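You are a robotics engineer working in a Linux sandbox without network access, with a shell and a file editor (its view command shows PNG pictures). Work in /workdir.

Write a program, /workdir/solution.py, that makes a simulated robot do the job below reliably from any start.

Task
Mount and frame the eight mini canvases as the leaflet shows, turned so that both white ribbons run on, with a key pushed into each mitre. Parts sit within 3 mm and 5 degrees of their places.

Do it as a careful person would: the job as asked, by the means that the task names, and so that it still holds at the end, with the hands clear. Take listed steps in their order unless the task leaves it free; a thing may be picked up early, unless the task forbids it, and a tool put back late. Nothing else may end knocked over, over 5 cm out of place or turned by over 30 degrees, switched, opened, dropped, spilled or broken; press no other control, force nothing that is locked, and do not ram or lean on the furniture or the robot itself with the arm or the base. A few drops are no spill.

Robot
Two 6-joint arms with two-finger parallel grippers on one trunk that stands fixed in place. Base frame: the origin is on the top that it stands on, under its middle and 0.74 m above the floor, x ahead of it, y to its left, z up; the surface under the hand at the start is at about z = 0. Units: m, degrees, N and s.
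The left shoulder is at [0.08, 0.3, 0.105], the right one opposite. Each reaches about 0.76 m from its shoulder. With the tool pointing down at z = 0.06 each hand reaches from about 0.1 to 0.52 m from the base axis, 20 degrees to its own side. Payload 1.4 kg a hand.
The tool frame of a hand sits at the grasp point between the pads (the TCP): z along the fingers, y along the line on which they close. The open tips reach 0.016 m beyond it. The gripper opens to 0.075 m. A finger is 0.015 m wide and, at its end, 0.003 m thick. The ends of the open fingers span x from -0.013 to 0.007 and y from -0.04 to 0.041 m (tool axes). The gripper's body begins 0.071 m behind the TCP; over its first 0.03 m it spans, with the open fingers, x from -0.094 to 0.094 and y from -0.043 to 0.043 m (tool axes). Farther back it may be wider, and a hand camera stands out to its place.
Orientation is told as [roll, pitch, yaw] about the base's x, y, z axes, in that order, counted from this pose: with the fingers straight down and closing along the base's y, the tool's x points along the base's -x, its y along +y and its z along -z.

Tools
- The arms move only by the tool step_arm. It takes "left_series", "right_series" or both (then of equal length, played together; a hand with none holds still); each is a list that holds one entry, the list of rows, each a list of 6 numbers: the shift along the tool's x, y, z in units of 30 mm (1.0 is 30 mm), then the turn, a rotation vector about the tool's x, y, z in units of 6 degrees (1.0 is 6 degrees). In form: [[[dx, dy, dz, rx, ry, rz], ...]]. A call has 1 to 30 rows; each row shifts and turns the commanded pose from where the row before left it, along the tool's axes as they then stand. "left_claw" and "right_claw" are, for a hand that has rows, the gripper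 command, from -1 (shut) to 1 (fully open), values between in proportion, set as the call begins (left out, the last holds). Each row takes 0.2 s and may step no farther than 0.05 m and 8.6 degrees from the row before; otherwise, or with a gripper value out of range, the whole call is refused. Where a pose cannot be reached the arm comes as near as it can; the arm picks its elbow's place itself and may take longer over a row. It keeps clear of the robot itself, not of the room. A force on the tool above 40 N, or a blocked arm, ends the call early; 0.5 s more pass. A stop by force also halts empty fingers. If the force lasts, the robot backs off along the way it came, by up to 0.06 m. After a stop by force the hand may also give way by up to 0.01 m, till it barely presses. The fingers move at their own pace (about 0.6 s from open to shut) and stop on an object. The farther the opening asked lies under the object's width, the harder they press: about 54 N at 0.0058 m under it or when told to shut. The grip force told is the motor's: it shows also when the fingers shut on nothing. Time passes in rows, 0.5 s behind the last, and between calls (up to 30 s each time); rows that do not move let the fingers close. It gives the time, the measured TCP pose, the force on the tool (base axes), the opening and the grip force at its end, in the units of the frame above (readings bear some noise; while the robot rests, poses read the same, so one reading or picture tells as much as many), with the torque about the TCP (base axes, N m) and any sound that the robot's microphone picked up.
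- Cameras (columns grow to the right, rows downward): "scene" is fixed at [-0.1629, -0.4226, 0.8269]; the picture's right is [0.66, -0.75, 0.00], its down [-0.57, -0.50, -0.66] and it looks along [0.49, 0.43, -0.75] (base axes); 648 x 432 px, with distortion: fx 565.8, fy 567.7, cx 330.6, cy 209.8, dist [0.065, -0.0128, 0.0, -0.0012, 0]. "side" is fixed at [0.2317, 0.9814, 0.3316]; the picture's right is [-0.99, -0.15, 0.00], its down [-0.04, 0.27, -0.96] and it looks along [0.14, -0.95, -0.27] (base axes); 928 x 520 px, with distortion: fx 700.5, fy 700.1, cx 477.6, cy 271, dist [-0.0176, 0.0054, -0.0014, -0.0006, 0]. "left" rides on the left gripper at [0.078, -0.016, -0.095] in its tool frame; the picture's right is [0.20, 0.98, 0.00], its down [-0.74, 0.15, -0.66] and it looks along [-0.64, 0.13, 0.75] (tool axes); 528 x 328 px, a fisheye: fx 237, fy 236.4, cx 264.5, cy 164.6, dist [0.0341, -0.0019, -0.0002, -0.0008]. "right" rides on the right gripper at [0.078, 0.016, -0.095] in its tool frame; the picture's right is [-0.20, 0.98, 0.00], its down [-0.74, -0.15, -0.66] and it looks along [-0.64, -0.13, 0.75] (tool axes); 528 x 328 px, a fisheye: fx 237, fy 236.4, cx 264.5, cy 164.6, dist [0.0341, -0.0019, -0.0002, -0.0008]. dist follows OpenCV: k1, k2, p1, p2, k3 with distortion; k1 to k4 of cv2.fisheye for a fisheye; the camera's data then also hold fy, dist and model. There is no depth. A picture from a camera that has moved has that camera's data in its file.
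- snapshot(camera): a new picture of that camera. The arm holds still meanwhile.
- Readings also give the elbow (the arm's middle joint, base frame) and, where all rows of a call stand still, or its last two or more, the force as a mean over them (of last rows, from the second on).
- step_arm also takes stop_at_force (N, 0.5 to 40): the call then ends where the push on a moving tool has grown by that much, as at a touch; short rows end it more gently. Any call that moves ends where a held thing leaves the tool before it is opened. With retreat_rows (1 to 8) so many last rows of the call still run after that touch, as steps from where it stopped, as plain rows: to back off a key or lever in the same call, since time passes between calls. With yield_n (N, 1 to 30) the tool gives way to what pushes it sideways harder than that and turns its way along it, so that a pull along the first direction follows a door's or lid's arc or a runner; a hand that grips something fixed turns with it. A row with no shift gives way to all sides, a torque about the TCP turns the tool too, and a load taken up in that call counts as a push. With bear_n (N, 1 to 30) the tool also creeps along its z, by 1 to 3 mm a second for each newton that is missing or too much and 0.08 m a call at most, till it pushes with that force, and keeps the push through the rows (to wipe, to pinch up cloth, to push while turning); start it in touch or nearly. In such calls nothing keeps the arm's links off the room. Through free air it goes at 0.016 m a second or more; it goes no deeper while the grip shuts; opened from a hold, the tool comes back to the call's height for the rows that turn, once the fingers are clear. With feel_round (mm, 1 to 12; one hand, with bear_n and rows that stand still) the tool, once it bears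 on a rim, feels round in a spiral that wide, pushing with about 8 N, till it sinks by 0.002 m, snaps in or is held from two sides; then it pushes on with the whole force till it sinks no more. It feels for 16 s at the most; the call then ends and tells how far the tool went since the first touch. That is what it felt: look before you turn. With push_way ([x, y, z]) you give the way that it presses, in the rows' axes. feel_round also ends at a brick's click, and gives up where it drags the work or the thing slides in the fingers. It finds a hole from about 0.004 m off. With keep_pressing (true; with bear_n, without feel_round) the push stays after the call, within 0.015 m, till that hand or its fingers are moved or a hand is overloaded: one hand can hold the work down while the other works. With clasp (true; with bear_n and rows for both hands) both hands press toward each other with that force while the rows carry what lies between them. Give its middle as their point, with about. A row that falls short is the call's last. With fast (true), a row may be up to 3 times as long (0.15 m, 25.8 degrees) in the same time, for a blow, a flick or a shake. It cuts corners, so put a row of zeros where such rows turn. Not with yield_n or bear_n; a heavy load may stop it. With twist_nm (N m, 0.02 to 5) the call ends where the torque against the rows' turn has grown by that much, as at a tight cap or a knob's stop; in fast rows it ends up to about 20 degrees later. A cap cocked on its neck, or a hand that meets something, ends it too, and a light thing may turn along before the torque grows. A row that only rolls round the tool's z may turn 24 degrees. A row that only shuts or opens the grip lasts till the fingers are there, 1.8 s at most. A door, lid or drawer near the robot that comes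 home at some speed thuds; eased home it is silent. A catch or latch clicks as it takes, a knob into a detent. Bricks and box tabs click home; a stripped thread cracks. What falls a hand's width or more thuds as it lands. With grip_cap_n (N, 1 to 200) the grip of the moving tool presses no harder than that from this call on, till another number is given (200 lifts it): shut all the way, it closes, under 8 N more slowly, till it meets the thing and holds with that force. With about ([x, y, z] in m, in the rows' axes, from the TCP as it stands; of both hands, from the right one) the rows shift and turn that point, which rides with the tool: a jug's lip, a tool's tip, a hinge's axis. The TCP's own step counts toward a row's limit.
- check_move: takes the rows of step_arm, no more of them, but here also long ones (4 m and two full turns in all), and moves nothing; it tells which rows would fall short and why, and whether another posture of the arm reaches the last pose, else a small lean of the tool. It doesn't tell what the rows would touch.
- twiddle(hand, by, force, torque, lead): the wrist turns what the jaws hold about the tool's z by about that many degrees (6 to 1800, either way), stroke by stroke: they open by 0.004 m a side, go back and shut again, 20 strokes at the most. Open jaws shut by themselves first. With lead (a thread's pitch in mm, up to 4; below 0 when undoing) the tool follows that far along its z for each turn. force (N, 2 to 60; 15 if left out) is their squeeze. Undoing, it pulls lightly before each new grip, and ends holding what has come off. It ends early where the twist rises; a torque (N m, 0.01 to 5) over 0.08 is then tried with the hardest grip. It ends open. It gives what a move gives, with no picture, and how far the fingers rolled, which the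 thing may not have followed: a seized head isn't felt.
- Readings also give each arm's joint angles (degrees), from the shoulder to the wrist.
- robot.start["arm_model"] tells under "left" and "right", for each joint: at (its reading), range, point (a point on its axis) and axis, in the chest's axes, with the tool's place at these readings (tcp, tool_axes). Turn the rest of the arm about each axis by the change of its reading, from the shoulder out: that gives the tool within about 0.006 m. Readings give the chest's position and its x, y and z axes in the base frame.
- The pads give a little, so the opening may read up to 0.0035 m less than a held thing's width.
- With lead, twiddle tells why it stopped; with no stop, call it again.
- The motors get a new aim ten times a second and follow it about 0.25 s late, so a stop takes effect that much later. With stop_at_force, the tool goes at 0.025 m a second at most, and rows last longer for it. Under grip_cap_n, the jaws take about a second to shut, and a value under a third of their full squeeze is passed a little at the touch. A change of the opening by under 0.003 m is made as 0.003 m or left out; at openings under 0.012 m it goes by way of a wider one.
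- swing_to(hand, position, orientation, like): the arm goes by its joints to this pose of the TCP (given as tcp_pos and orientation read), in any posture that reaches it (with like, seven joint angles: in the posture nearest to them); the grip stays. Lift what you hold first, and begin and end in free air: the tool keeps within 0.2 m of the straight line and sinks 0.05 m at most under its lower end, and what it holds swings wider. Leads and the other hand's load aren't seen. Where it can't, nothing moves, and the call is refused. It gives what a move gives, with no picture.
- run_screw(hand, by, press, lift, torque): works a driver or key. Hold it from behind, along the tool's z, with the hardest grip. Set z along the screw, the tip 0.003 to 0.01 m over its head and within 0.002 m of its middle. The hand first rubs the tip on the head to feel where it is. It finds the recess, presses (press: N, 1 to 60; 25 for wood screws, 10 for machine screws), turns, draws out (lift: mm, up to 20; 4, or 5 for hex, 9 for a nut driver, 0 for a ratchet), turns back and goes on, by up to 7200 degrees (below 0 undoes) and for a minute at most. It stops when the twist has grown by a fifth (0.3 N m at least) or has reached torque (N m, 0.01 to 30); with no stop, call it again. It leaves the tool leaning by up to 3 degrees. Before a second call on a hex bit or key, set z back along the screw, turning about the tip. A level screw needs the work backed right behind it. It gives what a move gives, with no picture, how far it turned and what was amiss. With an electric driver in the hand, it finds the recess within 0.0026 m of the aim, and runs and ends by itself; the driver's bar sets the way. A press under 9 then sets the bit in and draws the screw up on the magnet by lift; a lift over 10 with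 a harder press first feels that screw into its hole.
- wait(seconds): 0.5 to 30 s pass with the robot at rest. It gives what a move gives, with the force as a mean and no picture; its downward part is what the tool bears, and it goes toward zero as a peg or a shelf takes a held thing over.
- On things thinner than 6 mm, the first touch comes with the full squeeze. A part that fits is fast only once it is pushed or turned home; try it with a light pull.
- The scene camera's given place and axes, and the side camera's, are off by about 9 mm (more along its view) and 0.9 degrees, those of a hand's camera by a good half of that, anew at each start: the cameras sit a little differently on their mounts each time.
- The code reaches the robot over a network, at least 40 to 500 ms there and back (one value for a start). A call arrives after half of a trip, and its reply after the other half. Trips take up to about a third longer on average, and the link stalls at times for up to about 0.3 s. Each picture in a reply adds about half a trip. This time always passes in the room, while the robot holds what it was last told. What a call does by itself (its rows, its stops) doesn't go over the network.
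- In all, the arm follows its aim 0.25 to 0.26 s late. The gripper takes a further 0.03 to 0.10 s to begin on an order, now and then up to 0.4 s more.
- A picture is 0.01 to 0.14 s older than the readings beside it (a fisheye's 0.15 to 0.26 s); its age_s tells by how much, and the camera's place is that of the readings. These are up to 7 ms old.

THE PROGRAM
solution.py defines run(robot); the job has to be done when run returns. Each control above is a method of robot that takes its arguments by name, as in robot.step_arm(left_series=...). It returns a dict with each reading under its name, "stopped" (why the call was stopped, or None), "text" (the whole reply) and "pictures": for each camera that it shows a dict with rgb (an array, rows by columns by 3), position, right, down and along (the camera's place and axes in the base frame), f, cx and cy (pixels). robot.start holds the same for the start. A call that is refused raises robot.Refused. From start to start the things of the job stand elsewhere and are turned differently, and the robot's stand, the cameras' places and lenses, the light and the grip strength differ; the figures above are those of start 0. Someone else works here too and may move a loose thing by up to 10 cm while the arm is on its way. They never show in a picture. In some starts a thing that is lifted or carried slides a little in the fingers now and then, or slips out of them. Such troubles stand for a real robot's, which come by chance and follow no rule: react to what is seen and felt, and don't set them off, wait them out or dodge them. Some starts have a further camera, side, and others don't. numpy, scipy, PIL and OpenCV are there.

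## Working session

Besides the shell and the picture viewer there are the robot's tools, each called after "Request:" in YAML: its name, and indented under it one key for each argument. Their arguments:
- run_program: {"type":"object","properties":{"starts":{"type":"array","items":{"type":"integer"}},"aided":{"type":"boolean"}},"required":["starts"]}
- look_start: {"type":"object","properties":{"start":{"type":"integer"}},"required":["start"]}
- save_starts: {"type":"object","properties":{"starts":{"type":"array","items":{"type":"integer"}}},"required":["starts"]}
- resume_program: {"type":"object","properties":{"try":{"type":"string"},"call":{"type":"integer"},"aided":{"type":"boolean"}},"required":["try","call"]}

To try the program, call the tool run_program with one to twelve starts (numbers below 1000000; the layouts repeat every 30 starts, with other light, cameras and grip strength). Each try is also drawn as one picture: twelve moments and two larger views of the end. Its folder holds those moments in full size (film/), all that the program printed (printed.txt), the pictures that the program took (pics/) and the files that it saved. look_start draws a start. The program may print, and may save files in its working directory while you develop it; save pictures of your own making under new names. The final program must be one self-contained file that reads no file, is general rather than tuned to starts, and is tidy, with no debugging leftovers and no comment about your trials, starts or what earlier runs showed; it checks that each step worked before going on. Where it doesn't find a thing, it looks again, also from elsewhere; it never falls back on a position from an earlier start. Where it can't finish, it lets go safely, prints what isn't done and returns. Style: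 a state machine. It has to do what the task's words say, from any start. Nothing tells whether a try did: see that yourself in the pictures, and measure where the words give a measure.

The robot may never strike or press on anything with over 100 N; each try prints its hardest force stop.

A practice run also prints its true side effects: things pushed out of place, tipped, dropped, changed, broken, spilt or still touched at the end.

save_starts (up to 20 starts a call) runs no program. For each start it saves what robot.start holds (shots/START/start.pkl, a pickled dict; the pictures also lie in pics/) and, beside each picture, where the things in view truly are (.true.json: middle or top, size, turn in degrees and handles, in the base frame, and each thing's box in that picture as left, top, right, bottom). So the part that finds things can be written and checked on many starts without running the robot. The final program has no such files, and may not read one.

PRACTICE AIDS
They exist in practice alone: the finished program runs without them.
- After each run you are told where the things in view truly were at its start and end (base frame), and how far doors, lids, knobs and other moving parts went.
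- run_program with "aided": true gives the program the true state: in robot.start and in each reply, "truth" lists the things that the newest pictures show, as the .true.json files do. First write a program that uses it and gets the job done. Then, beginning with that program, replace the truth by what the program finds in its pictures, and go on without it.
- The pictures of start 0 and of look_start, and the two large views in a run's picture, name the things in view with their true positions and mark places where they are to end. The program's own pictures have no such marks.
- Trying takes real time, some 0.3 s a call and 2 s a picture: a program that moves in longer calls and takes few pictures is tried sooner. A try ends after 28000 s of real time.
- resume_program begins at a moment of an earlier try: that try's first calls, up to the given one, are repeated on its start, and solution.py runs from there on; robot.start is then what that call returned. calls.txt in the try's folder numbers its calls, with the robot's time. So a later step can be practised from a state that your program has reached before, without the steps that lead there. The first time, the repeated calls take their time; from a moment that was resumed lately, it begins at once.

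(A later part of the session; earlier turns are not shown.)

```bash
cd /workdir; cat > truth_tab.py <<'E'
import json,glob,pickle,numpy as np,sys
for s in range(30):
    fs=glob.glob(f'shots/{s}/pics/*.true.json')
    if not fs: continue
    th={}
    for f in fs:
        for t in json.load(open(f))['things']:
            th[(t['name'],tuple(t['centre']))]=t
    d=pickle.load(open(f'shots/{s}/start.pkl','rb'))
    print(s,len(th),list(d['pictures']),d['left_tcp_pos'],d['right_tcp_pos'],d['arm_model']['left']['point'][0],d['arm_model']['right']['point'][0],d['chest position'])
    print('   ',' | '.join(f"{k[0].split()[0][:4]} {k[1][0]:.2f},{k[1][1]:.2f},{t['yaw']:.0f}" for k,t in sorted(th.items())))
E
python3 truth_tab.py
```

```text
0 16 ['scene', 'right', 'left', 'side'] [0.4002, 0.2924, 0.1165] [0.399, -0.2927, 0.1261] [0.06, 0.3, -0.0409] [0.06, -0.3, -0.0409] [-0.0001, -0.0001, 0.1048]
    blue 0.51,0.44,137 | bow- 0.14,0.24,74 | bow- 0.32,-0.22,162 | bow- 0.34,0.36,-68 | bow- 0.39,-0.24,-100 | gree 0.11,0.15,-177 | long 0.47,0.06,-87 | long 0.52,0.07,90 | oran 0.26,0.38,166 | pink 0.42,0.38,86 | purp 0.10,-0.10,-1 | red 0.14,-0.21,-164 | shor 0.30,0.27,179 | shor 0.35,-0.15,11 | teal 0.50,-0.32,8 | yell 0.15,0.04,5
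1 16 ['scene', 'right', 'left', 'side'] [0.4002, 0.2922, 0.1155] [0.3995, -0.293, 0.1228] [0.06, 0.3, -0.0409] [0.06, -0.3, -0.0409] [-0.0001, 0.0, 0.1049]
    blue 0.45,0.10,13 | bow- 0.11,-0.41,6 | bow- 0.25,0.19,162 | bow- 0.40,0.11,82 | bow- 0.48,-0.45,106 | gree 0.32,0.18,-88 | long 0.47,-0.12,-90 | long 0.52,-0.12,90 | oran 0.14,0.17,-100 | pink 0.55,0.18,20 | purp 0.45,-0.53,-59 | red 0.47,-0.39,-175 | shor 0.23,0.10,-7 | shor 0.28,-0.36,-166 | teal 0.62,-0.47,-136 | yell 0.29,-0.49,124
2 16 ['scene', 'right', 'left', 'side'] [0.3997, 0.2923, 0.1158] [0.4001, -0.2936, 0.1224] [0.06, 0.3, -0.0409] [0.06, -0.3, -0.0409] [0.0002, 0.0001, 0.1049]
    blue 0.42,0.15,167 | bow- 0.29,0.13,-141 | bow- 0.32,-0.35,-116 | bow- 0.34,0.14,-55 | bow- 0.46,-0.33,-167 | gree 0.12,0.13,12 | long 0.47,-0.12,-90 | long 0.52,-0.12,90 | oran 0.51,0.23,139 | pink 0.63,0.16,-52 | purp 0.16,-0.34,36 | red 0.23,-0.49,-6 | shor 0.31,0.08,1 | shor 0.44,-0.42,-2 | teal 0.48,-0.51,-58 | yell 0.16,-0.21,24
3 16 ['scene', 'right', 'left', 'side'] [0.1869, 0.6302, 0.1078] [0.3996, -0.2924, 0.1228] [0.06, 0.3, -0.0409] [0.06, -0.3, -0.0409] [-0.0001, 0.0, 0.105]
    blue 0.65,0.40,-133 | bow- 0.41,-0.13,-9 | bow- 0.45,-0.20,96 | bow- 0.53,0.45,-17 | bow- 0.58,0.42,-74 | gree 0.13,0.44,-59 | long 0.47,0.17,-90 | long 0.51,0.16,90 | oran 0.26,0.45,-111 | pink 0.37,0.45,114 | purp 0.34,-0.08,117 | red 0.11,0.02,-106 | shor 0.15,0.18,-95 | shor 0.34,0.38,-3 | teal 0.49,-0.08,173 | yell 0.34,-0.19,168
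4 16 ['scene', 'right', 'left', 'side'] [0.4, 0.2918, 0.1156] [0.3999, -0.2919, 0.1229] [0.06, 0.3, -0.0409] [0.06, -0.3, -0.0409] [-0.0001, -0.0001, 0.1051]
    blue 0.56,0.41,148 | bow- 0.05,-0.08,132 | bow- 0.26,0.36,-131 | bow- 0.38,0.29,-74 | bow- 0.57,-0.26,-152 | gree 0.11,0.08,35 | long 0.46,-0.01,-90 | long 0.51,0.12,89 | oran 0.13,0.42,-86 | pink 0.45,0.34,120 | purp 0.30,-0.26,169 | red 0.27,-0.34,-73 | shor 0.25,0.29,-5 | shor 0.33,-0.15,-164 | teal 0.47,-0.22,78 | yell 0.14,-0.08,107
5 16 ['scene', 'right', 'left', 'side'] [0.4001, 0.2927, 0.1143] [0.3995, -0.2933, 0.1219] [0.06, 0.3, -0.0409] [0.06, -0.3, -0.0409] [0.0001, 0.0, 0.105]
    blue 0.42,-0.02,-88 | bow- 0.08,-0.54,-111 | bow- 0.12,-0.35,119 | bow- 0.12,-0.14,-71 | bow- 0.29,-0.12,77 | gree 0.13,-0.20,51 | long 0.46,-0.33,-91 | long 0.51,-0.29,90 | oran 0.50,-0.06,48 | pink 0.40,-0.10,-99 | purp 0.47,-0.60,64 | red 0.24,-0.69,-68 | shor 0.17,-0.05,-11 | shor 0.32,-0.59,174 | teal 0.41,-0.70,176 | yell 0.04,-0.46,145
6 16 ['scene', 'right', 'left', 'side'] [0.4004, 0.2922, 0.1147] [0.3988, -0.2924, 0.1224] [0.06, 0.3, -0.0409] [0.06, -0.3, -0.0409] [0.0001, -0.0001, 0.105]
    blue 0.49,0.19,-31 | bow- 0.43,-0.35,61 | bow- 0.44,-0.27,-2 | bow- 0.47,0.26,122 | bow- 0.51,0.31,-79 | gree 0.28,0.26,-72 | long 0.47,-0.03,-90 | long 0.52,-0.03,88 | oran 0.15,0.18,119 | pink 0.49,0.39,101 | purp 0.10,0.01,-35 | red 0.21,-0.41,161 | shor 0.32,0.19,1 | shor 0.59,-0.38,-23 | teal 0.36,-0.35,97 | yell 0.16,-0.20,113
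7 16 ['scene', 'right', 'left', 'side'] [0.3997, 0.2932, 0.1065] [0.1572, -0.5381, 0.1233] [0.06, 0.3, -0.0409] [0.06, -0.3, -0.0409] [-0.0002, 0.0001, 0.105]
    blue 0.39,-0.03,34 | bow- 0.10,-0.44,-78 | bow- 0.42,-0.11,24 | bow- 0.51,-0.08,164 | bow- 0.61,-0.62,-56 | gree 0.12,-0.15,25 | long 0.47,-0.31,-90 | long 0.52,-0.33,90 | oran 0.26,-0.07,113 | pink 0.57,-0.05,-117 | purp 0.48,-0.74,-1 | red 0.45,-0.66,28 | shor 0.16,-0.36,86 | shor 0.34,-0.55,3 | teal 0.49,-0.57,24 | yell 0.18,-0.63,-110
8 16 ['scene', 'right', 'left', 'side'] [0.3988, 0.2932, 0.1153] [0.3991, -0.2922, 0.1226] [0.06, 0.3, -0.0409] [0.06, -0.3, -0.0409] [-0.0, 0.0, 0.105]
    blue 0.48,0.14,-88 | bow- 0.30,-0.51,-86 | bow- 0.39,0.09,123 | bow- 0.45,-0.48,152 | bow- 0.46,0.22,66 | gree 0.21,0.17,54 | long 0.47,-0.12,-93 | long 0.52,-0.12,90 | oran 0.31,0.17,-23 | pink 0.60,0.17,-7 | purp 0.35,-0.44,-22 | red 0.39,-0.35,-160 | shor 0.20,0.09,-4 | shor 0.25,-0.33,-178 | teal 0.49,-0.41,-42 | yell 0.13,-0.44,-95
9 16 ['scene', 'right', 'left', 'side'] [0.3984, 0.2916, 0.1153] [0.3987, -0.2927, 0.1225] [0.06, 0.3, -0.0409] [0.06, -0.3, -0.0409] [0.0, 0.0001, 0.105]
    blue 0.35,0.25,-71 | bow- 0.38,-0.30,128 | bow- 0.43,-0.33,-88 | bow- 0.44,0.16,112 | bow- 0.56,0.34,-94 | gree 0.13,0.09,111 | long 0.47,-0.08,-91 | long 0.52,-0.01,90 | oran 0.22,0.27,-131 | pink 0.49,0.24,-2 | purp 0.11,-0.16,172 | red 0.34,-0.39,171 | shor 0.25,-0.33,68 | shor 0.31,0.18,0 | teal 0.60,-0.37,-154 | yell 0.14,-0.05,43
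10 16 ['scene', 'right', 'left', 'side'] [0.3979, 0.2923, 0.1152] [0.4008, -0.2919, 0.122] [0.06, 0.3, -0.0409] [0.06, -0.3, -0.0409] [0.0, -0.0, 0.1049]
    blue 0.45,0.27,175 | bow- 0.15,0.15,114 | bow- 0.30,-0.37,77 | bow- 0.52,0.29,151 | bow- 0.53,-0.35,163 | gree 0.07,0.14,-119 | long 0.47,-0.02,-92 | long 0.52,-0.03,90 | oran 0.19,0.22,150 | pink 0.50,0.19,73 | purp 0.29,-0.25,-100 | red 0.25,-0.42,107 | shor 0.34,0.20,1 | shor 0.42,-0.34,86 | teal 0.49,-0.24,-9 | yell 0.11,-0.03,-132
11 16 ['scene', 'right', 'left', 'side'] [0.3984, 0.2921, 0.1158] [0.4007, -0.2935, 0.1229] [0.06, 0.3, -0.0409] [0.06, -0.3, -0.0409] [0.0, -0.0001, 0.1051]
    blue 0.19,-0.02,13 | bow- 0.15,-0.31,33 | bow- 0.46,-0.60,176 | bow- 0.47,-0.50,-169 | bow- 0.58,-0.06,157 | gree 0.13,-0.16,-24 | long 0.48,-0.29,-90 | long 0.52,-0.33,90 | oran 0.28,-0.02,-102 | pink 0.50,-0.02,-64 | purp 0.16,-0.71,-143 | red 0.28,-0.69,-166 | shor 0.32,-0.11,-6 | shor 0.34,-0.61,0 | teal 0.54,-0.64,-13 | yell 0.07,-0.50,-171
12 16 ['scene', 'right', 'left', 'side'] [0.4001, 0.2918, 0.1143] [0.3998, -0.2934, 0.1216] [0.06, 0.3, -0.0409] [0.06, -0.3, -0.0409] [0.0, 0.0001, 0.105]
    blue 0.24,0.29,-13 | bow- 0.30,-0.29,117 | bow- 0.37,0.34,-12 | bow- 0.40,-0.24,169 | bow- 0.43,0.30,-46 | gree 0.13,0.19,-136 | long 0.47,-0.07,-87 | long 0.52,0.03,90 | oran 0.48,0.40,110 | pink 0.51,0.30,-170 | purp 0.43,-0.31,157 | red 0.14,-0.10,-116 | shor 0.33,0.23,0 | shor 0.33,-0.19,-179 | teal 0.57,-0.30,17 | yell 0.17,-0.18,100
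13 16 ['scene', 'right', 'left', 'side'] [0.3992, 0.2921, 0.1153] [0.399, -0.2924, 0.1225] [0.06, 0.3, -0.0409] [0.06, -0.3, -0.0409] [0.0002, -0.0, 0.105]
    blue 0.49,0.30,37 | bow- 0.32,-0.51,27 | bow- 0.33,-0.46,-105 | bow- 0.38,0.18,136 | bow- 0.64,0.14,-34 | gree 0.13,-0.02,-93 | long 0.46,-0.10,-87 | long 0.52,-0.14,89 | oran 0.13,0.17,-81 | pink 0.51,0.20,137 | purp 0.18,-0.34,-81 | red 0.19,-0.47,95 | shor 0.31,0.08,0 | shor 0.42,-0.35,177 | teal 0.47,-0.47,-128 | yell 0.27,-0.42,138
14 16 ['scene', 'right', 'left', 'side'] [0.3993, 0.2929, 0.1156] [0.4001, -0.2924, 0.1224] [0.06, 0.3, -0.0409] [0.06, -0.3, -0.0409] [-0.0, -0.0001, 0.1049]
    blue 0.42,0.23,144 | bow- 0.09,-0.07,36 | bow- 0.35,0.27,104 | bow- 0.46,0.31,128 | bow- 0.55,-0.29,-36 | gree 0.21,0.26,-88 | long 0.47,-0.04,-90 | long 0.52,-0.03,89 | oran 0.15,-0.05,-61 | pink 0.50,0.38,-9 | purp 0.38,-0.30,46 | red 0.48,-0.31,59 | shor 0.12,0.11,87 | shor 0.23,-0.24,-177 | teal 0.52,-0.44,-10 | yell 0.20,-0.36,-140
15 16 ['scene', 'right', 'left', 'side'] [0.3987, 0.292, 0.1088] [0.3996, -0.2926, 0.1248] [0.06, 0.3, -0.0409] [0.06, -0.3, -0.0409] [0.0, 0.0, 0.105]
    blue 0.58,0.27,-54 | bow- 0.25,0.22,-176 | bow- 0.32,-0.42,-111 | bow- 0.41,-0.45,-120 | bow- 0.69,0.27,158 | gree 0.14,0.12,-63 | long 0.46,-0.02,-89 | long 0.51,0.01,88 | oran 0.17,0.35,-78 | pink 0.49,0.34,135 | purp 0.23,-0.39,82 | red 0.39,-0.34,63 | shor 0.31,-0.24,11 | shor 0.38,0.23,-8 | teal 0.49,-0.33,114 | yell 0.15,-0.20,71
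16 16 ['scene', 'right', 'left', 'side'] [0.3978, 0.2928, 0.1188] [0.3994, -0.2926, 0.1218] [0.06, 0.3, -0.0409] [0.06, -0.3, -0.0409] [0.0001, -0.0001, 0.105]
    blue 0.40,0.36,-92 | bow- 0.31,-0.27,-164 | bow- 0.37,-0.24,-101 | bow- 0.53,0.38,97 | bow- 0.61,0.45,-6 | gree 0.17,0.37,74 | long 0.47,0.09,-93 | long 0.52,0.07,90 | oran 0.27,0.36,-173 | pink 0.62,0.35,134 | purp 0.17,-0.31,20 | red 0.06,-0.11,39 | shor 0.36,-0.16,-174 | shor 0.36,0.30,-4 | teal 0.44,-0.32,-91 | yell 0.20,-0.21,166
17 16 ['scene', 'right', 'left', 'side'] [0.4, 0.2915, 0.1159] [0.3999, -0.2931, 0.1225] [0.06, 0.3, -0.0409] [0.06, -0.3, -0.0409] [0.0, 0.0002, 0.105]
    blue 0.36,0.06,-74 | bow- 0.14,-0.01,34 | bow- 0.43,0.00,-85 | bow- 0.46,-0.47,-119 | bow- 0.57,-0.54,-23 | gree 0.49,0.15,-28 | long 0.47,-0.25,-90 | long 0.52,-0.27,89 | oran 0.14,-0.09,78 | pink 0.51,0.06,146 | purp 0.14,-0.22,-111 | red 0.22,-0.62,-42 | shor 0.21,-0.43,169 | shor 0.30,-0.02,1 | teal 0.37,-0.62,168 | yell 0.19,-0.52,-75
18 16 ['scene', 'right', 'left', 'side'] [0.4, 0.2928, 0.1153] [0.4007, -0.2921, 0.1229] [0.06, 0.3, -0.0409] [0.06, -0.3, -0.0409] [0.0002, -0.0, 0.105]
    blue 0.66,0.11,-139 | bow- 0.14,-0.31,-57 | bow- 0.19,-0.29,158 | bow- 0.32,0.04,142 | bow- 0.46,0.08,31 | gree 0.13,-0.11,-15 | long 0.47,-0.22,-88 | long 0.52,-0.23,90 | oran 0.14,-0.00,-111 | pink 0.58,0.06,-107 | purp 0.38,-0.63,-166 | red 0.29,-0.61,-140 | shor 0.33,-0.01,-1 | shor 0.34,-0.43,-180 | teal 0.51,-0.64,-85 | yell 0.20,-0.49,93
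19 16 ['scene', 'right', 'left', 'side'] [0.3998, 0.292, 0.1151] [0.4006, -0.2931, 0.1224] [0.06, 0.3, -0.0409] [0.06, -0.3, -0.0409] [0.0, 0.0, 0.105]
    blue 0.42,0.29,139 | bow- 0.33,0.23,106 | bow- 0.36,-0.25,132 | bow- 0.47,-0.33,-25 | bow- 0.52,0.26,-107 | gree 0.25,0.31,105 | long 0.47,-0.00,-89 | long 0.52,0.03,90 | oran 0.61,0.30,-74 | pink 0.51,0.34,-82 | purp 0.39,-0.37,-61 | red 0.22,-0.27,49 | shor 0.20,0.22,-180 | shor 0.33,-0.20,179 | teal 0.60,-0.28,-71 | yell 0.15,-0.03,36
```

View /workdir/runs/002_start7/pics/000_scene.png

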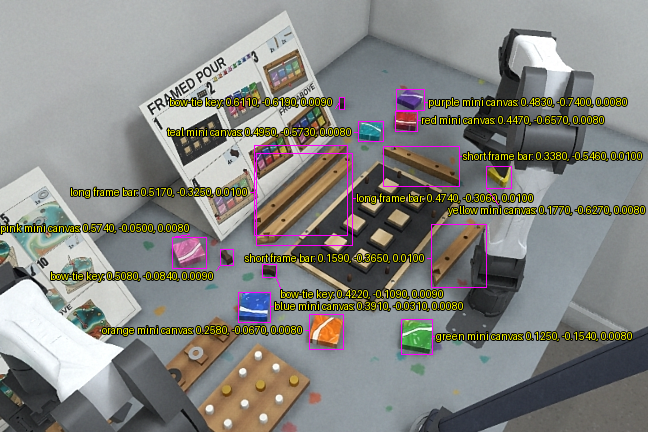

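Request:
save_starts:
  starts: [20,21,22,23,24,25,26,27,28,29]

```text
shots/20: start.pkl, pics/000_scene.true.json, pics/000_right.true.json, pics/000_left.true.json, pics/000_side.true.json
shots/21: start.pkl, pics/000_scene.true.json, pics/000_right.true.json, pics/000_left.true.json, pics/000_side.true.json
shots/22: start.pkl, pics/000_scene.true.json, pics/000_right.true.json, pics/000_left.true.json, pics/000_side.true.json
shots/23: start.pkl, pics/000_scene.true.json, pics/000_right.true.json, pics/000_left.true.json, pics/000_side.true.json
shots/24: start.pkl, pics/000_scene.true.json, pics/000_right.true.json, pics/000_left.true.json, pics/000_side.true.json
shots/25: start.pkl, pics/000_scene.true.json, pics/000_right.true.json, pics/000_left.true.json, pics/000_side.true.json
shots/26: start.pkl, pics/000_scene.true.json, pics/000_right.true.json, pics/000_left.true.json, pics/000_side.true.json
shots/27: start.pkl, pics/000_scene.true.json, pics/000_right.true.json, pics/000_left.true.json, pics/000_side.true.json
shots/28: start.pkl, pics/000_scene.true.json, pics/000_right.true.json, pics/000_left.true.json, pics/000_side.true.json
shots/29: start.pkl, pics/000_scene.true.json, pics/000_right.true.json, pics/000_left.true.json, pics/000_side.true.json
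```

```bash
cd /workdir; python3 truth_tab.py | tail -20 | cut -c1-420; python3 -c "
import cv2,numpy as np
ims=[cv2.imread(f'shots/{i}/pics/000_scene.png') for i in range(18,30)]
cv2.imwrite(f'v/m18.png',np.vstack([np.hstack(ims[:3]),np.hstack(ims[3:6])]))
cv2.imwrite(f'v/m24.png',np.vstack([np.hstack(ims[6:9]),np.hstack(ims[9:])]))
import pickle
for s in range(30):
    d=pickle.load(open(f'shots/{s}/start.pkl','rb'))
    p=d['pictures']
    print(s,p['scene']['position'],p['scene']['f'],p['side']['position'],p['side']['f'],p['left']['f'],p['left']['rgb'].shape)
"
```

```text
20 16 ['scene', 'right', 'left', 'side'] [0.3994, 0.2921, 0.1153] [0.399, -0.2931, 0.1223] [0.06, 0.3, -0.0409] [0.06, -0.3, -0.0409] [0.0, 0.0001, 0.1051]
    blue 0.43,0.45,171 | bow- 0.47,-0.06,-108 | bow- 0.50,0.43,59 | bow- 0.56,-0.11,-128 | fram 0.32,0.17,-90 | gree 0.16,0.46,84 | long 0.46,0.16,-90 | long 0.52,0.17,90 | oran 0.24,0.44,-1 | pink 0.65,0.44,0 | purp 0.13,-0.01,35 | red 0.29,-0.26,11 | shor 0.30,0.38,2 | shor 0.33,-0.08,171 | teal 0.36,-0.17,23 | yell 0.21,-0.18,58
21 16 ['scene', 'right', 'left', 'side'] [0.3985, 0.292, 0.1162] [0.4004, -0.292, 0.1227] [0.06, 0.3, -0.0409] [0.06, -0.3, -0.0409] [-0.0, -0.0003, 0.105]
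    blue 0.32,0.36,-13 | bow- 0.16,0.19,-3 | bow- 0.40,0.36,122 | bow- 0.46,-0.20,-136 | bow- 0.61,-0.21,124 | gree 0.21,0.35,-9 | long 0.47,0.07,-90 | long 0.51,0.05,89 | oran 0.40,0.28,28 | pink 0.50,0.38,-118 | purp 0.14,-0.21,-101 | red 0.29,-0.21,-145 | shor 0.15,0.06,-110 | shor 0.35,-0.14,178 | teal 0.44,-0.37,99 | yell 0.43,-0.27,68
22 16 ['scene', 'right', 'left', 'side'] [0.3993, 0.2912, 0.1152] [0.3986, -0.2938, 0.1226] [0.06, 0.3, -0.0409] [0.06, -0.3, -0.0409] [-0.0002, 0.0, 0.1048]
    blue 0.38,0.12,-110 | bow- 0.35,-0.33,9 | bow- 0.43,-0.36,70 | bow- 0.50,0.11,92 | bow- 0.57,0.14,-71 | gree 0.15,0.17,26 | long 0.46,-0.12,-91 | long 0.51,-0.10,90 | oran 0.24,0.17,-134 | pink 0.52,0.21,15 | purp 0.14,-0.37,4 | red 0.49,-0.36,-9 | shor 0.20,0.08,176 | shor 0.27,-0.43,-64 | teal 0.58,-0.45,-141 | yell 0.41,-0.46,128
23 16 ['scene', 'right', 'left', 'side'] [0.4001, 0.2927, 0.1147] [0.3994, -0.2923, 0.122] [0.06, 0.3, -0.0409] [0.06, -0.3, -0.0409] [-0.0001, -0.0001, 0.1048]
    blue 0.26,0.41,-144 | bow- 0.11,-0.02,-63 | bow- 0.41,0.54,137 | bow- 0.44,-0.12,-162 | bow- 0.48,0.39,-107 | gree 0.14,0.41,1 | long 0.42,0.15,-90 | long 0.47,0.12,90 | oran -0.00,0.20,-3 | pink 0.38,0.41,-135 | purp 0.29,-0.17,136 | red 0.32,-0.28,-95 | shor 0.26,0.34,2 | shor 0.29,-0.10,-178 | teal 0.54,-0.17,-133 | yell 0.18,-0.23,109
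24 16 ['scene', 'right', 'left', 'side'] [0.1617, 0.5346, 0.1221] [0.3991, -0.2926, 0.1228] [0.06, 0.3, -0.0409] [0.06, -0.3, -0.0409] [0.0001, 0.0001, 0.1048]
    blue 0.46,0.46,153 | bow- 0.05,0.13,102 | bow- 0.48,-0.03,-51 | bow- 0.48,0.39,-165 | bow- 0.52,0.44,-64 | gree 0.14,0.42,-5 | long 0.47,0.19,-89 | long 0.52,0.17,90 | oran 0.37,0.47,-26 | pink 0.69,0.48,-151 | purp 0.30,-0.15,101 | red 0.48,-0.10,157 | shor 0.32,0.38,4 | shor 0.33,-0.06,177 | teal 0.48,-0.19,151 | yell 0.17,-0.10,-45
25 16 ['scene', 'right', 'left', 'side'] [0.188, 0.6295, 0.1093] [0.4001, -0.2921, 0.1226] [0.06, 0.3, -0.0409] [0.06, -0.3, -0.0409] [-0.0001, 0.0002, 0.1049]
    blue 0.44,0.47,-63 | bow- 0.46,0.58,-82 | bow- 0.48,-0.04,106 | bow- 0.50,0.54,57 | bow- 0.56,-0.15,122 | gree 0.14,0.24,-11 | long 0.47,0.19,-88 | long 0.52,0.17,90 | oran 0.58,0.45,78 | pink 0.26,0.48,-89 | purp 0.15,-0.20,-80 | red 0.11,-0.01,-57 | shor 0.32,-0.04,-180 | shor 0.36,0.39,-7 | teal 0.27,-0.10,-2 | yell 0.28,-0.22,-29
26 16 ['scene', 'right', 'left', 'side'] [0.3998, 0.2916, 0.1165] [0.4007, -0.2936, 0.1228] [0.06, 0.3, -0.0409] [0.06, -0.3, -0.0409] [0.0001, -0.0002, 0.1049]
    blue 0.42,0.15,107 | bow- 0.16,-0.23,-42 | bow- 0.39,-0.43,-11 | bow- 0.47,0.21,-37 | bow- 0.51,0.12,-99 | gree 0.53,0.23,8 | long 0.47,-0.12,-91 | long 0.52,-0.12,90 | oran 0.09,-0.05,-22 | pink 0.34,0.11,84 | purp 0.15,-0.48,7 | red 0.45,-0.38,171 | shor 0.15,0.12,16 | shor 0.31,-0.35,167 | teal 0.43,-0.55,150 | yell 0.13,-0.17,18
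27 16 ['scene', 'right', 'left', 'side'] [0.4005, 0.2922, 0.1143] [0.4002, -0.2934, 0.1217] [0.06, 0.3, -0.0409] [0.06, -0.3, -0.0409] [0.0, -0.0001, 0.105]
    blue 0.15,0.23,-36 | bow- 0.46,-0.32,152 | bow- 0.47,0.34,27 | bow- 0.50,0.26,134 | bow- 0.64,-0.22,166 | gree 0.17,0.32,-110 | long 0.46,0.04,-92 | long 0.52,-0.03,89 | oran 0.33,0.33,-98 | pink 0.60,0.32,-8 | purp 0.31,-0.30,119 | red 0.20,-0.35,73 | shor 0.33,0.25,-5 | shor 0.35,-0.23,178 | teal 0.39,-0.30,-80 | yell 0.12,-0.12,28
28 16 ['scene', 'right', 'left', 'side'] [0.3981, 0.2926, 0.115] [0.3992, -0.2933, 0.1223] [0.06, 0.3, -0.0409] [0.06, -0.3, -0.0409] [0.0, -0.0, 0.105]
    blue 0.44,0.28,-175 | bow- 0.08,0.03,-132 | bow- 0.51,-0.36,4 | bow- 0.55,0.33,-125 | bow- 0.59,-0.32,-23 | gree 0.16,0.22,39 | long 0.46,-0.04,-92 | long 0.52,0.01,90 | oran 0.24,0.27,83 | pink 0.62,0.31,-170 | purp 0.21,-0.39,-81 | red 0.47,-0.26,-85 | shor 0.31,0.19,1 | shor 0.31,-0.24,-177 | teal 0.27,-0.32,170 | yell 0.42,-0.41,-36
29 16 ['scene', 'right', 'left', 'side'] [0.3992, 0.2929, 0.1161] [0.3996, -0.2926, 0.1227] [0.06, 0.3, -0.0409] [0.06, -0.3, -0.0409] [0.0, 0.0, 0.1049]
    blue 0.47,-0.13,15 | bow- 0.20,-0.67,-57 | bow- 0.46,-0.07,150 | bow- 0.56,-0.66,52 | bow- 0.60,-0.06,-98 | gree 0.11,-0.07,-73 | long 0.46,-0.40,-89 | long 0.51,-0.34,90 | oran 0.39,-0.04,108 | pink 0.49,0.02,0 | purp 0.65,-0.65,85 | red 0.28,-0.62,38 | shor 0.11,-0.56,-58 | shor 0.15,-0.22,-83 | teal 0.37,-0.54,-119 | yell 0.41,-0.67,-45
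0 [-0.1629 -0.4226  0.8269] 565.8 [0.2317 0.9814 0.3316] 700.5 237.0 (328, 528, 3)
1 [ 0.2777 -0.2152  1.4861] 567.3 [-0.486   0.8224  0.4985] 700.5 237.0 (328, 528, 3)
2 [0.5922 0.8828 0.9094] 583.0 [-0.1589  0.9935  0.4341] 700.5 237.0 (328, 528, 3)
3 [-0.1875  0.7776  1.1946] 583.0 [0.3787 1.0147 0.5517] 700.5 237.0 (328, 528, 3)
4 [0.225  0.6337 0.8946] 413.8 [-0.568   0.8633  0.6123] 700.5 237.0 (328, 528, 3)
5 [0.2343 0.4387 0.9369] 576.5 [-0.6361  0.6526  0.668 ] 700.5 237.0 (328, 528, 3)
6 [-0.0756  0.7198  1.2073] 583.0 [-0.7902  1.7327  0.9572] 700.5 237.0 (328, 528, 3)
7 [-0.0414  0.3723  0.9001] 583.0 [-0.5633  1.1377  0.8195] 700.5 237.0 (328, 528, 3)
8 [ 0.4157 -0.3281  1.3901] 583.0 [-0.4317  0.8089  0.5068] 700.5 237.0 (328, 528, 3)
9 [-0.2216  0.8046  1.0186] 583.0 [0.2286 0.8815 0.4231] 700.5 237.0 (328, 528, 3)
10 [0.5982 0.4012 0.886 ] 480.8 [-0.6981  1.1864  0.5928] 700.5 237.0 (328, 528, 3)
11 [-0.2206  0.3679  1.2858] 583.0 [-0.7329  1.6164  0.9787] 700.5 237.0 (328, 528, 3)
12 [-0.2856  0.6073  1.2128] 583.0 [-0.2667  0.7268  0.5559] 700.5 237.0 (328, 528, 3)
13 [ 0.5364 -0.3101  1.4123] 537.2 [-0.2854  0.97    0.3643] 700.5 237.0 (328, 528, 3)
14 [-0.0666  0.821   1.1532] 583.0 [-0.3864  0.6423  0.4695] 700.5 237.0 (328, 528, 3)
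15 [-0.0198 -0.4212  0.9581] 414.2 [-0.2695  0.5907  0.4707] 600.2 237.0 (328, 528, 3)
16 [-0.1384  0.5862  0.8022] 497.4 [-0.2597  1.1412  0.556 ] 700.5 237.0 (328, 528, 3)
17 [-0.1908  0.2772  0.8694] 583.0 [-0.0049  0.6774  0.4642] 700.5 237.0 (328, 528, 3)
18 [0.6033 0.4365 0.8916] 452.7 [ 0.0614 -0.3306  1.0844] 521.6 237.0 (328, 528, 3)
19 [0.6052 0.8131 1.0648] 583.0 [-0.1434  0.6934  0.3569] 668.9 237.0 (328, 528, 3)
20 [-0.392   0.796   0.9287] 583.0 [-0.5389  1.3651  0.7914] 700.5 237.0 (328, 528, 3)
21 [-0.3131  0.7755  0.9093] 583.0 [-0.0174 -0.2012  1.357 ] 700.5 237.0 (328, 528, 3)
22 [-0.123  -0.6206  0.8499] 465.3 [-0.0272  1.11    0.4318] 700.5 237.0 (328, 528, 3)
23 [-0.0911  0.0181  0.6158] 304.7 [-0.5616  1.0005  0.5573] 700.5 237.0 (328, 528, 3)
24 [-0.1087  0.879   1.1125] 583.0 [-0.4002  1.0935  0.5374] 700.5 237.0 (328, 528, 3)
25 [-0.055  -0.3159  0.8763] 398.8 [-0.5324  1.0766  0.4597] 700.5 237.0 (328, 528, 3)
26 [-0.128   0.2792  0.897 ] 489.7 [-0.4171  1.8702  0.6139] 700.5 237.0 (328, 528, 3)
27 [0.5938 0.859  1.0766] 583.0 [-0.018  -0.0744  1.074 ] 553.2 237.0 (328, 528, 3)
28 [0.6222 0.9072 0.9862] 583.0 [0.108  0.0802 1.0688] 700.5 237.0 (328, 528, 3)
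29 [-0.2042 -0.3463  1.5349] 583.0 [-0.4801  0.5412  0.4457] 700.5 237.0 (328, 528, 3)
```

View /workdir/v/m24.png

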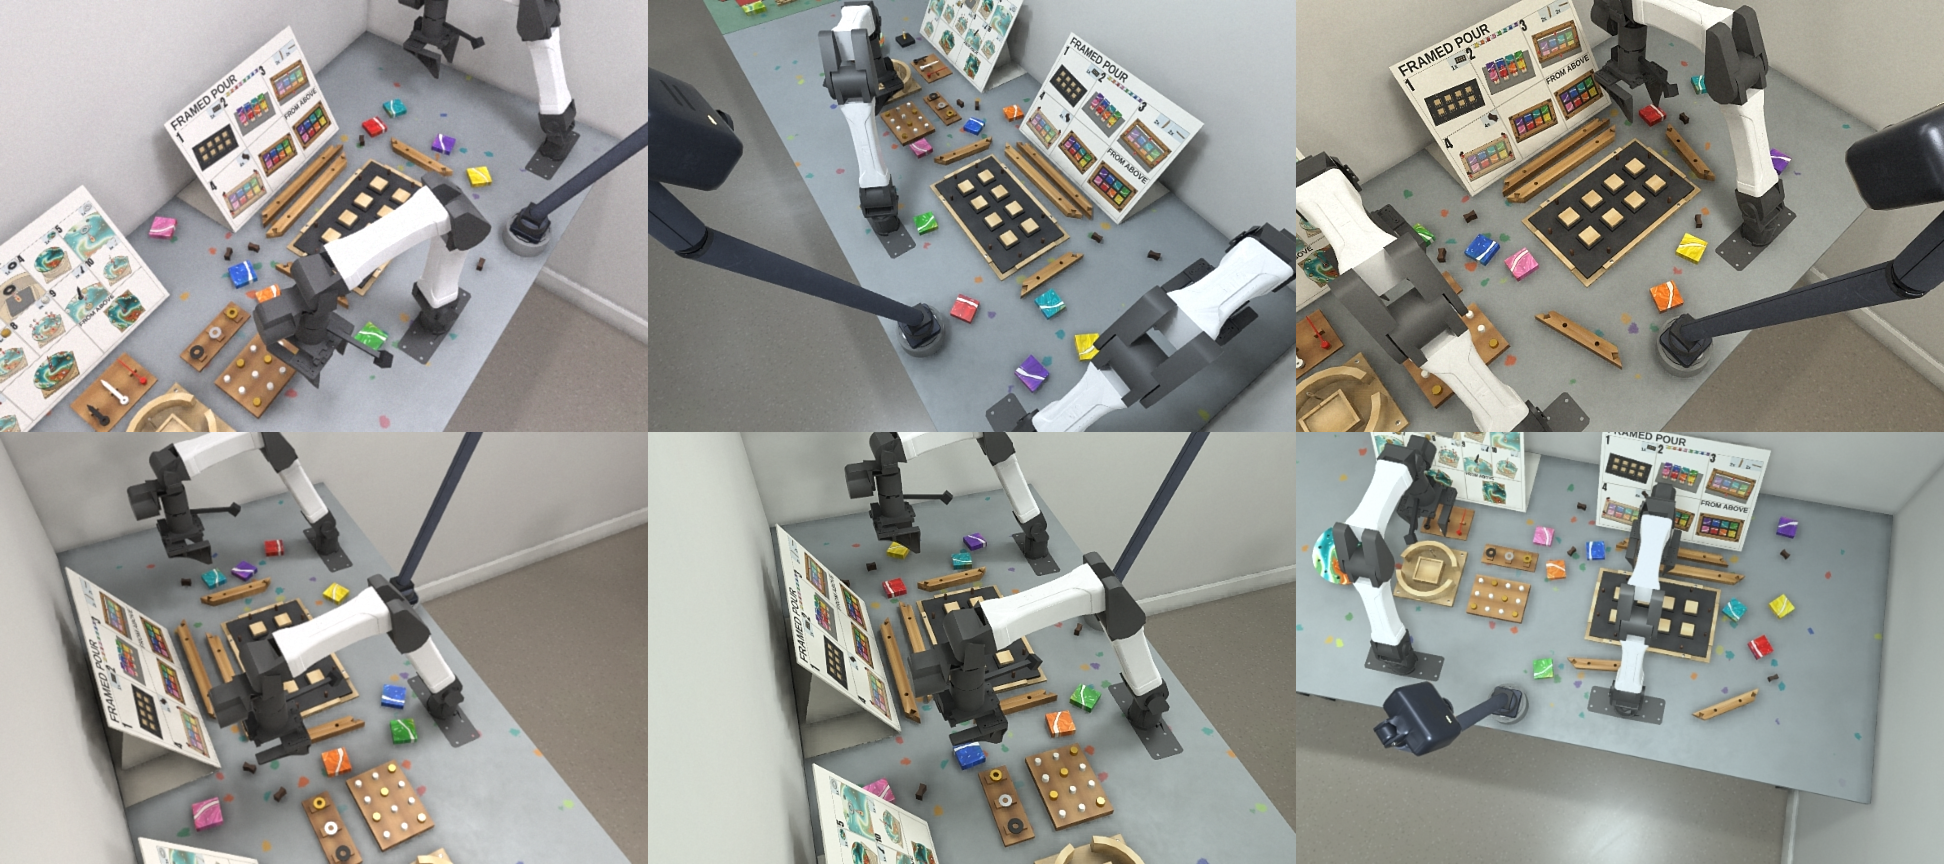

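```bash
cd /workdir; python3 - <<'E'
import json,glob
names={}
for s in range(30):
    for f in glob.glob(f'shots/{s}/pics/*.true.json'):
        for t in json.load(open(f))['things']:
            names.setdefault(t['name'],[]).append((s,t))
for n,l in names.items():
    print(n,len(l),l[0])
for s,t in names[[n for n in names if n.startswith('fram')][0]]: print(s,t)
E
```

```text
long frame bar 240 (0, {'name': 'long frame bar', 'centre': [0.466, 0.063, 0.01], 'size': [0.32, 0.026, 0.02], 'yaw': -87.0, 'tilt': 0, 'foot_top_z': [0.0, 0.02], 'box': [372, 274, 432, 357]})
short frame bar 240 (0, {'name': 'short frame bar', 'centre': [0.299, 0.274, 0.01], 'size': [0.19, 0.026, 0.02], 'yaw': 179.0, 'tilt': 0, 'foot_top_z': [0.0, 0.02], 'box': [428, 358, 597, 394]})
bow-tie key 476 (0, {'name': 'bow-tie key', 'centre': [0.135, 0.239, 0.009], 'size': [0.024, 0.013, 0.018], 'yaw': 74.0, 'tilt': 0, 'foot_top_z': [0.0, 0.018], 'box': [651, 361, 667, 385]})
purple mini canvas 120 (0, {'name': 'purple mini canvas', 'centre': [0.103, -0.103, 0.008], 'size': [0.05, 0.05, 0.016], 'yaw': -1.0, 'tilt': 0, 'foot_top_z': [0.0, 0.016], 'box': [640, 276, 676, 296]})
blue mini canvas 120 (0, {'name': 'blue mini canvas', 'centre': [0.509, 0.438, 0.008], 'size': [0.05, 0.05, 0.016], 'yaw': 137.0, 'tilt': 0, 'foot_top_z': [0.0, 0.016], 'box': [229, 412, 302, 464]})
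teal mini canvas 120 (0, {'name': 'teal mini canvas', 'centre': [0.501, -0.318, 0.008], 'size': [0.05, 0.05, 0.016], 'yaw': 8.0, 'tilt': 0, 'foot_top_z': [0.0, 0.016], 'box': [431, 238, 451, 252]})
green mini canvas 120 (0, {'name': 'green mini canvas', 'centre': [0.106, 0.154, 0.008], 'size': [0.05, 0.05, 0.016], 'yaw': -177.0, 'tilt': 0, 'foot_top_z': [0.0, 0.016], 'box': [652, 333, 701, 361]})
pink mini canvas 120 (0, {'name': 'pink mini canvas', 'centre': [0.418, 0.377, 0.008], 'size': [0.05, 0.05, 0.016], 'yaw': 86.0, 'tilt': 0, 'foot_top_z': [0.0, 0.016], 'box': [346, 393, 411, 435]})
red mini canvas 120 (0, {'name': 'red mini canvas', 'centre': [0.14, -0.215, 0.008], 'size': [0.05, 0.05, 0.016], 'yaw': -164.0, 'tilt': 0, 'foot_top_z': [0.0, 0.016], 'box': [611, 258, 648, 275]})
orange mini canvas 120 (0, {'name': 'orange mini canvas', 'centre': [0.262, 0.376, 0.008], 'size': [0.05, 0.05, 0.016], 'yaw': 166.0, 'tilt': 0, 'foot_top_z': [0.0, 0.016], 'box': [504, 401, 570, 445]})
yellow mini canvas 120 (0, {'name': 'yellow mini canvas', 'centre': [0.153, 0.035, 0.008], 'size': [0.05, 0.05, 0.016], 'yaw': 5.0, 'tilt': 0, 'foot_top_z': [0.0, 0.016], 'box': [610, 302, 652, 325]})
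frame backboard 4 (20, {'name': 'frame backboard', 'centre': [0.32, 0.175, 0.019], 'size': [0.321, 0.191, 0.025], 'yaw': -90.0, 'tilt': 0, 'foot_top_z': [0.006, 0.031], 'box': [429, 266, 540, 342]})
20 {'name': 'frame backboard', 'centre': [0.32, 0.175, 0.019], 'size': [0.321, 0.191, 0.025], 'yaw': -90.0, 'tilt': 0, 'foot_top_z': [0.006, 0.031], 'box': [429, 266, 540, 342]}
20 {'name': 'frame backboard', 'centre': [0.32, 0.175, 0.019], 'size': [0.321, 0.191, 0.025], 'yaw': -90.0, 'tilt': 0, 'foot_top_z': [0.006, 0.031], 'box': [256, 175, 421, 284]}
20 {'name': 'frame backboard', 'centre': [0.32, 0.175, 0.019], 'size': [0.321, 0.191, 0.025], 'yaw': -90.0, 'tilt': 0, 'foot_top_z': [0.006, 0.031], 'box': [455, -43, 535, 80]}
20 {'name': 'frame backboard', 'centre': [0.32, 0.175, 0.019], 'size': [0.321, 0.191, 0.025], 'yaw': -90.0, 'tilt': 0, 'foot_top_z': [0.006, 0.031], 'box': [-13, -105, 408, 132]}
```

```bash
mkdir -p /workdir/dev; cd /workdir; cat > dev/base0.py <<'E'
import time, pickle
import numpy as np
from scipy.spatial.transform import Rotation as Rot
R0=np.diag([-1.,1.,-1.])
def ori2R(o): return Rot.from_euler('xyz',o,degrees=True).as_matrix()@R0
def R2ori(R): return Rot.from_matrix(R@R0).as_euler('xyz',degrees=True)
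LOG=[]
def strip(r):
    return {k:v for k,v in r.items() if k not in('text',)}
class Arm:
    def __init__(s,robot,side):
        s.robot=robot; s.side=side; s.read(robot.start); s.cp=s.p.copy(); s.cR=s.R.copy()
    def read(s,r):
        s.p=np.array(r[s.side+'_tcp_pos']); s.R=ori2R(r[s.side+'_orientation']); s.q=np.array(r[s.side+'_joint angles']); s.last=r
    def rows(s,p,R,step=0.03,turn=6,hold=0,n=None):
        rv=Rot.from_matrix(s.cR.T@R).as_rotvec()
        if n is None: n=max(1,int(np.ceil(max(np.linalg.norm(p-s.cp)/step,np.degrees(np.linalg.norm(rv))/turn))))
        rows=[];Rc=s.cR
        for i in range(n):
            d=Rc.T@((p-s.cp)/n)
            rows.append(list(d/0.03)+list(np.degrees(rv/n)/6))
            Rc=Rc@Rot.from_rotvec(rv/n).as_matrix()
        return [[float(x) for x in r] for r in rows]+[[0.]*6]*hold
    def go(s,p,R=None,claw=None,tag='',step=0.03,turn=6,hold=0,n=None,**kw):
        p=np.array(p,float); R=s.cR if R is None else R
        rows=s.rows(p,R,step,turn,hold,n)
        a={s.side+'_series':[rows]}
        if claw is not None: a[s.side+'_claw']=claw
        t=time.time()
        r=s.robot.step_arm(**a,**kw)
        s.cp=p; s.cR=R; s.read(r)
        print(tag,'t',r['time_s'],'real %.1f'%(time.time()-t),'cmd',np.round(p*1000,1),'err',np.round((s.p-p)*1000,1),'rot',np.round(np.degrees(Rot.from_matrix(s.R@R.T).as_rotvec()),1),'F',r[s.side+'_ft_force'],'w',r[s.side+'_grip_width'],r['stopped'],list(r.get('pictures',{})))
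        LOG.append(dict(kind='move',tag=tag,side=s.side,cp=p,cR=R,r=strip(r)))
        return r
    def snap(s,cam=None,tag=''):
        t=time.time()
        r=s.robot.snapshot(camera=cam or s.side)
        print('snap',tag,'t',r.get('time_s'),'real %.1f'%(time.time()-t),list(r['pictures']))
        LOG.append(dict(kind='snap',tag=tag,side=s.side,cp=s.cp,cR=s.cR,r=strip(r),prev={k:v for k,v in strip(s.last).items() if k!='pictures'}))
        return r
def save():
    pickle.dump(LOG,open('log.pkl','wb'))
E
cat dev/base0.py > solution.py; cat >> solution.py <<'E'
def run(robot):
    try:
        L=Arm(robot,'left'); Rr=Arm(robot,'right')
        print([m for m in dir(robot) if not m.startswith('_')])
        r=L.go(L.cp,hold=2); print(r['text']); print(list(r))
        for i in range(2): L.go(L.cp,hold=2)
        L.go(L.cp+[0,0,0.06],tag='up')
        r=L.snap(); print(r['text']); print(list(r))
        r=robot.wait(seconds=1); print(r['text'])
        r=robot.check_move(left_series=[[[0,0,-1,0,0,0],[-30,0,0,0,0,0]]]); print(r['text']); print(r)
        L.go([0.36,0.10,0.16],ori2R([0,0,0]),tag='over'); L.snap()
        L.go([0.36,0.10,0.10],tag='low'); L.snap()
        L.go([0.36,0.10,0.07],tag='low'); L.snap()
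        for i in range(8): L.go(L.cp+[0.001,0,0],tag='dx')
        for i in range(8): L.go(L.cp+[-0.001,0,0],tag='dx')
        for i in range(8): L.go(L.cp+[0,0.001,0],tag='dy')
        for i in range(8): L.go(L.cp+[0,-0.001,0],tag='dy')
        for i in range(12): L.go(L.cp+[0,0,0.001],tag='dz')
        for i in range(12): L.go(L.cp+[0,0,-0.001],tag='dz')
        L.go(L.cp,claw=0.33,hold=3); L.snap()
        L.go(L.cp,claw=-1,hold=3); L.snap()
        L.snap('side'); L.snap('scene')
        L.go([0.42,0.10,0.16],ori2R([0,-20,0]),claw=1,tag='leaf'); L.snap()
        L.go([0.45,0.0,0.16],ori2R([0,-25,-10]),tag='leaf'); L.snap()
    finally:
        save()
E
```

```text
(no output)
```

Request:
run_program:
  starts: [0]
  aided: true

```text
start 0: the program ran to its end; ended at 66 s after 79 calls; force stops 0; side effects: none; picture: runs/004_start0/film.png
truly, at the start (base frame, m): long frame bar middle [0.466, 0.063, 0.01], turned -87.0 degrees; long frame bar middle [0.517, 0.075, 0.01], turned 90.0 degrees; short frame bar middle [0.299, 0.274, 0.01], turned 179.0 degrees; short frame bar middle [0.347, -0.147, 0.01], turned 11.0 degrees; bow-tie key middle [0.135, 0.239, 0.009], turned 74.0 degrees; bow-tie key middle [0.315, -0.219, 0.009], turned 162.0 degrees; bow-tie key middle [0.341, 0.359, 0.009], turned -68.0 degrees; bow-tie key middle [0.389, -0.239, 0.009], turned -100.0 degrees; purple mini canvas middle [0.103, -0.103, 0.008], turned -1.0 degrees; blue mini canvas middle [0.509, 0.438, 0.008], turned 137.0 degrees; teal mini canvas middle [0.501, -0.318, 0.008], turned 8.0 degrees; green mini canvas middle [0.106, 0.154, 0.008], turned -177.0 degrees; pink mini canvas middle [0.418, 0.377, 0.008], turned 86.0 degrees; red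 mini canvas middle [0.14, -0.215, 0.008], turned -164.0 degrees; orange mini canvas middle [0.262, 0.376, 0.008], turned 166.0 degrees; yellow mini canvas middle [0.153, 0.035, 0.008], turned 5.0 degrees
truly, at the end (base frame, m): long frame bar middle [0.466, 0.063, 0.01], turned -87.0 degrees; long frame bar middle [0.517, 0.075, 0.01], turned 90.0 degrees; short frame bar middle [0.299, 0.274, 0.01], turned 179.0 degrees; short frame bar middle [0.347, -0.147, 0.01], turned 11.0 degrees; bow-tie key middle [0.135, 0.239, 0.009], turned 74.0 degrees; bow-tie key middle [0.315, -0.219, 0.009], turned 162.0 degrees; bow-tie key middle [0.341, 0.359, 0.009], turned -68.0 degrees; bow-tie key middle [0.389, -0.239, 0.009], turned -100.0 degrees; purple mini canvas middle [0.103, -0.103, 0.008], turned -1.0 degrees; blue mini canvas middle [0.509, 0.438, 0.008], turned 137.0 degrees; teal mini canvas middle [0.501, -0.318, 0.008], turned 8.0 degrees; green mini canvas middle [0.106, 0.154, 0.008], turned -177.0 degrees; pink mini canvas middle [0.418, 0.377, 0.008], turned 86.0 degrees; red mini canvas middle [0.14, -0.215, 0.008], turned -164.0 degrees; orange mini canvas middle [0.262, 0.376, 0.008], turned 166.0 degrees; yellow mini canvas middle [0.153, 0.035, 0.008], turned 5.0 degrees
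49 None []
dz t 46.3 real 0.8 cmd [360. 100.  80.] err [ -3.4   0.4 -30.9] rot [ 0.   0.9 -0.4] F [-1.6, 1.3, -1.4] w 0.0749 None []
dz t 47.2 real 0.9 cmd [360. 100.  81.] err [ -3.    0.  -30.9] rot [ 0.   0.8 -0.4] F [-2.8, 1.3, -2.6] w 0.0749 None []
dz t 48.0 real 0.8 cmd [360. 100.  82.] err [ -1.7  -0.5 -30.9] rot [-0.2  0.6 -0.4] F [-2.0, 1.1, -1.8] w 0.0749 None []
dz t 48.9 real 0.9 cmd [360. 100.  81.] err [ -1.6  -0.6 -29.7] rot [-0.2  0.5 -0.4] F [-1.8, 2.3, -2.1] w 0.0749 None []
dz t 49.9 real 1.0 cmd [360. 100.  80.] err [ -1.3  -0.5 -28.6] rot [-0.2  0.5 -0.4] F [-1.4, 0.8, -1.2] w 0.0749 None []
dz t 50.7 real 1.6 cmd [360. 100.  79.] err [ -1.3  -0.8 -27.6] rot [-0.2  0.5 -0.4] F [-0.2, 0.2, -0.8] w 0.0749 None []
dz t 51.5 real 0.9 cmd [360. 100.  78.] err [ -1.2  -0.8 -26.8] rot [-0.2  0.5 -0.4] F [-0.6, 0.6, -1.1] w 0.0749 None []
dz t 52.4 real 0.9 cmd [360. 100.  77.] err [ -1.2  -1.1 -25.8] rot [-0.2  0.4 -0.4] F [-0.8, 0.5, -1.0] w 0.0749 None []
dz t 53.2 real 1.1 cmd [360. 100.  76.] err [ -1.1  -1.2 -24.8] rot [-0.2  0.4 -0.4] F [-0.5, 0.6, -1.0] w 0.0749 None []
dz t 54.0 real 1.0 cmd [360. 100.  75.] err [ -1.1  -1.3 -23.8] rot [-0.3  0.4 -0.4] F [0.1, 1.1, 0.3] w 0.0749 None []
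dz t 54.9 real 1.1 cmd [360. 100.  74.] err [ -0.8  -1.1 -22.9] rot [-0.3  0.3 -0.4] F [-1.2, 0.2, -0.3] w 0.0749 None []
dz t 55.7 real 0.9 cmd [360. 100.  73.] err [ -0.8  -1.4 -21.9] rot [-0.3  0.3 -0.4] F [0.2, 0.0, 0.5] w 0.0749 None []
dz t 56.5 real 2.0 cmd [360. 100.  72.] err [ -0.6  -1.6 -20.9] rot [-0.3  0.3 -0.4] F [1.3, 0.5, -0.2] w 0.0749 None []
dz t 57.4 real 0.8 cmd [360. 100.  71.] err [ -0.4  -1.4 -20.1] rot [-0.3  0.2 -0.3] F [0.2, -0.5, 0.6] w 0.0749 None []
dz t 58.2 real 1.0 cmd [360. 100.  70.] err [ -0.4  -1.7 -19.1] rot [-0.3  0.2 -0.4] F [1.9, -0.8, 1.0] w 0.0749 None []
 t 59.8 real 1.8 cmd [360. 100.  70.] err [ -0.2  -1.1 -19.3] rot [-0.3  0.3 -0.3] F [2.2, 0.0, 1.1] w 0.0499 None []
snap  t None real 1.3 ['left']
 t 61.8 real 1.5 cmd [360. 100.  70.] err [ -0.4  -1.3 -19.4] rot [-0.3  0.3 -0.3] F [0.5, -1.5, 1.1] w 0.0 None []
snap  t None real 1.7 ['left']
snap  t None real 1.7 ['side']
snap  t None real 1.1 ['scene']
leaf t 63.8 real 1.6 cmd [420. 100. 160.] err [ -8.3   0.9 -38.4] rot [0.5 3.2 0.7] F [-0.6, 0.0, -1.8] w 0.0749 None []
snap  t None real 1.4 ['left']
leaf t 65.4 real 1.5 cmd [450.   0. 160.] err [  3.4  -4.9 -14. ] rot [-2.8 -1.4  0.6] F [-4.6, 3.0, -3.1] w 0.0749 None []
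snap  t None real 1.4 ['left']
```

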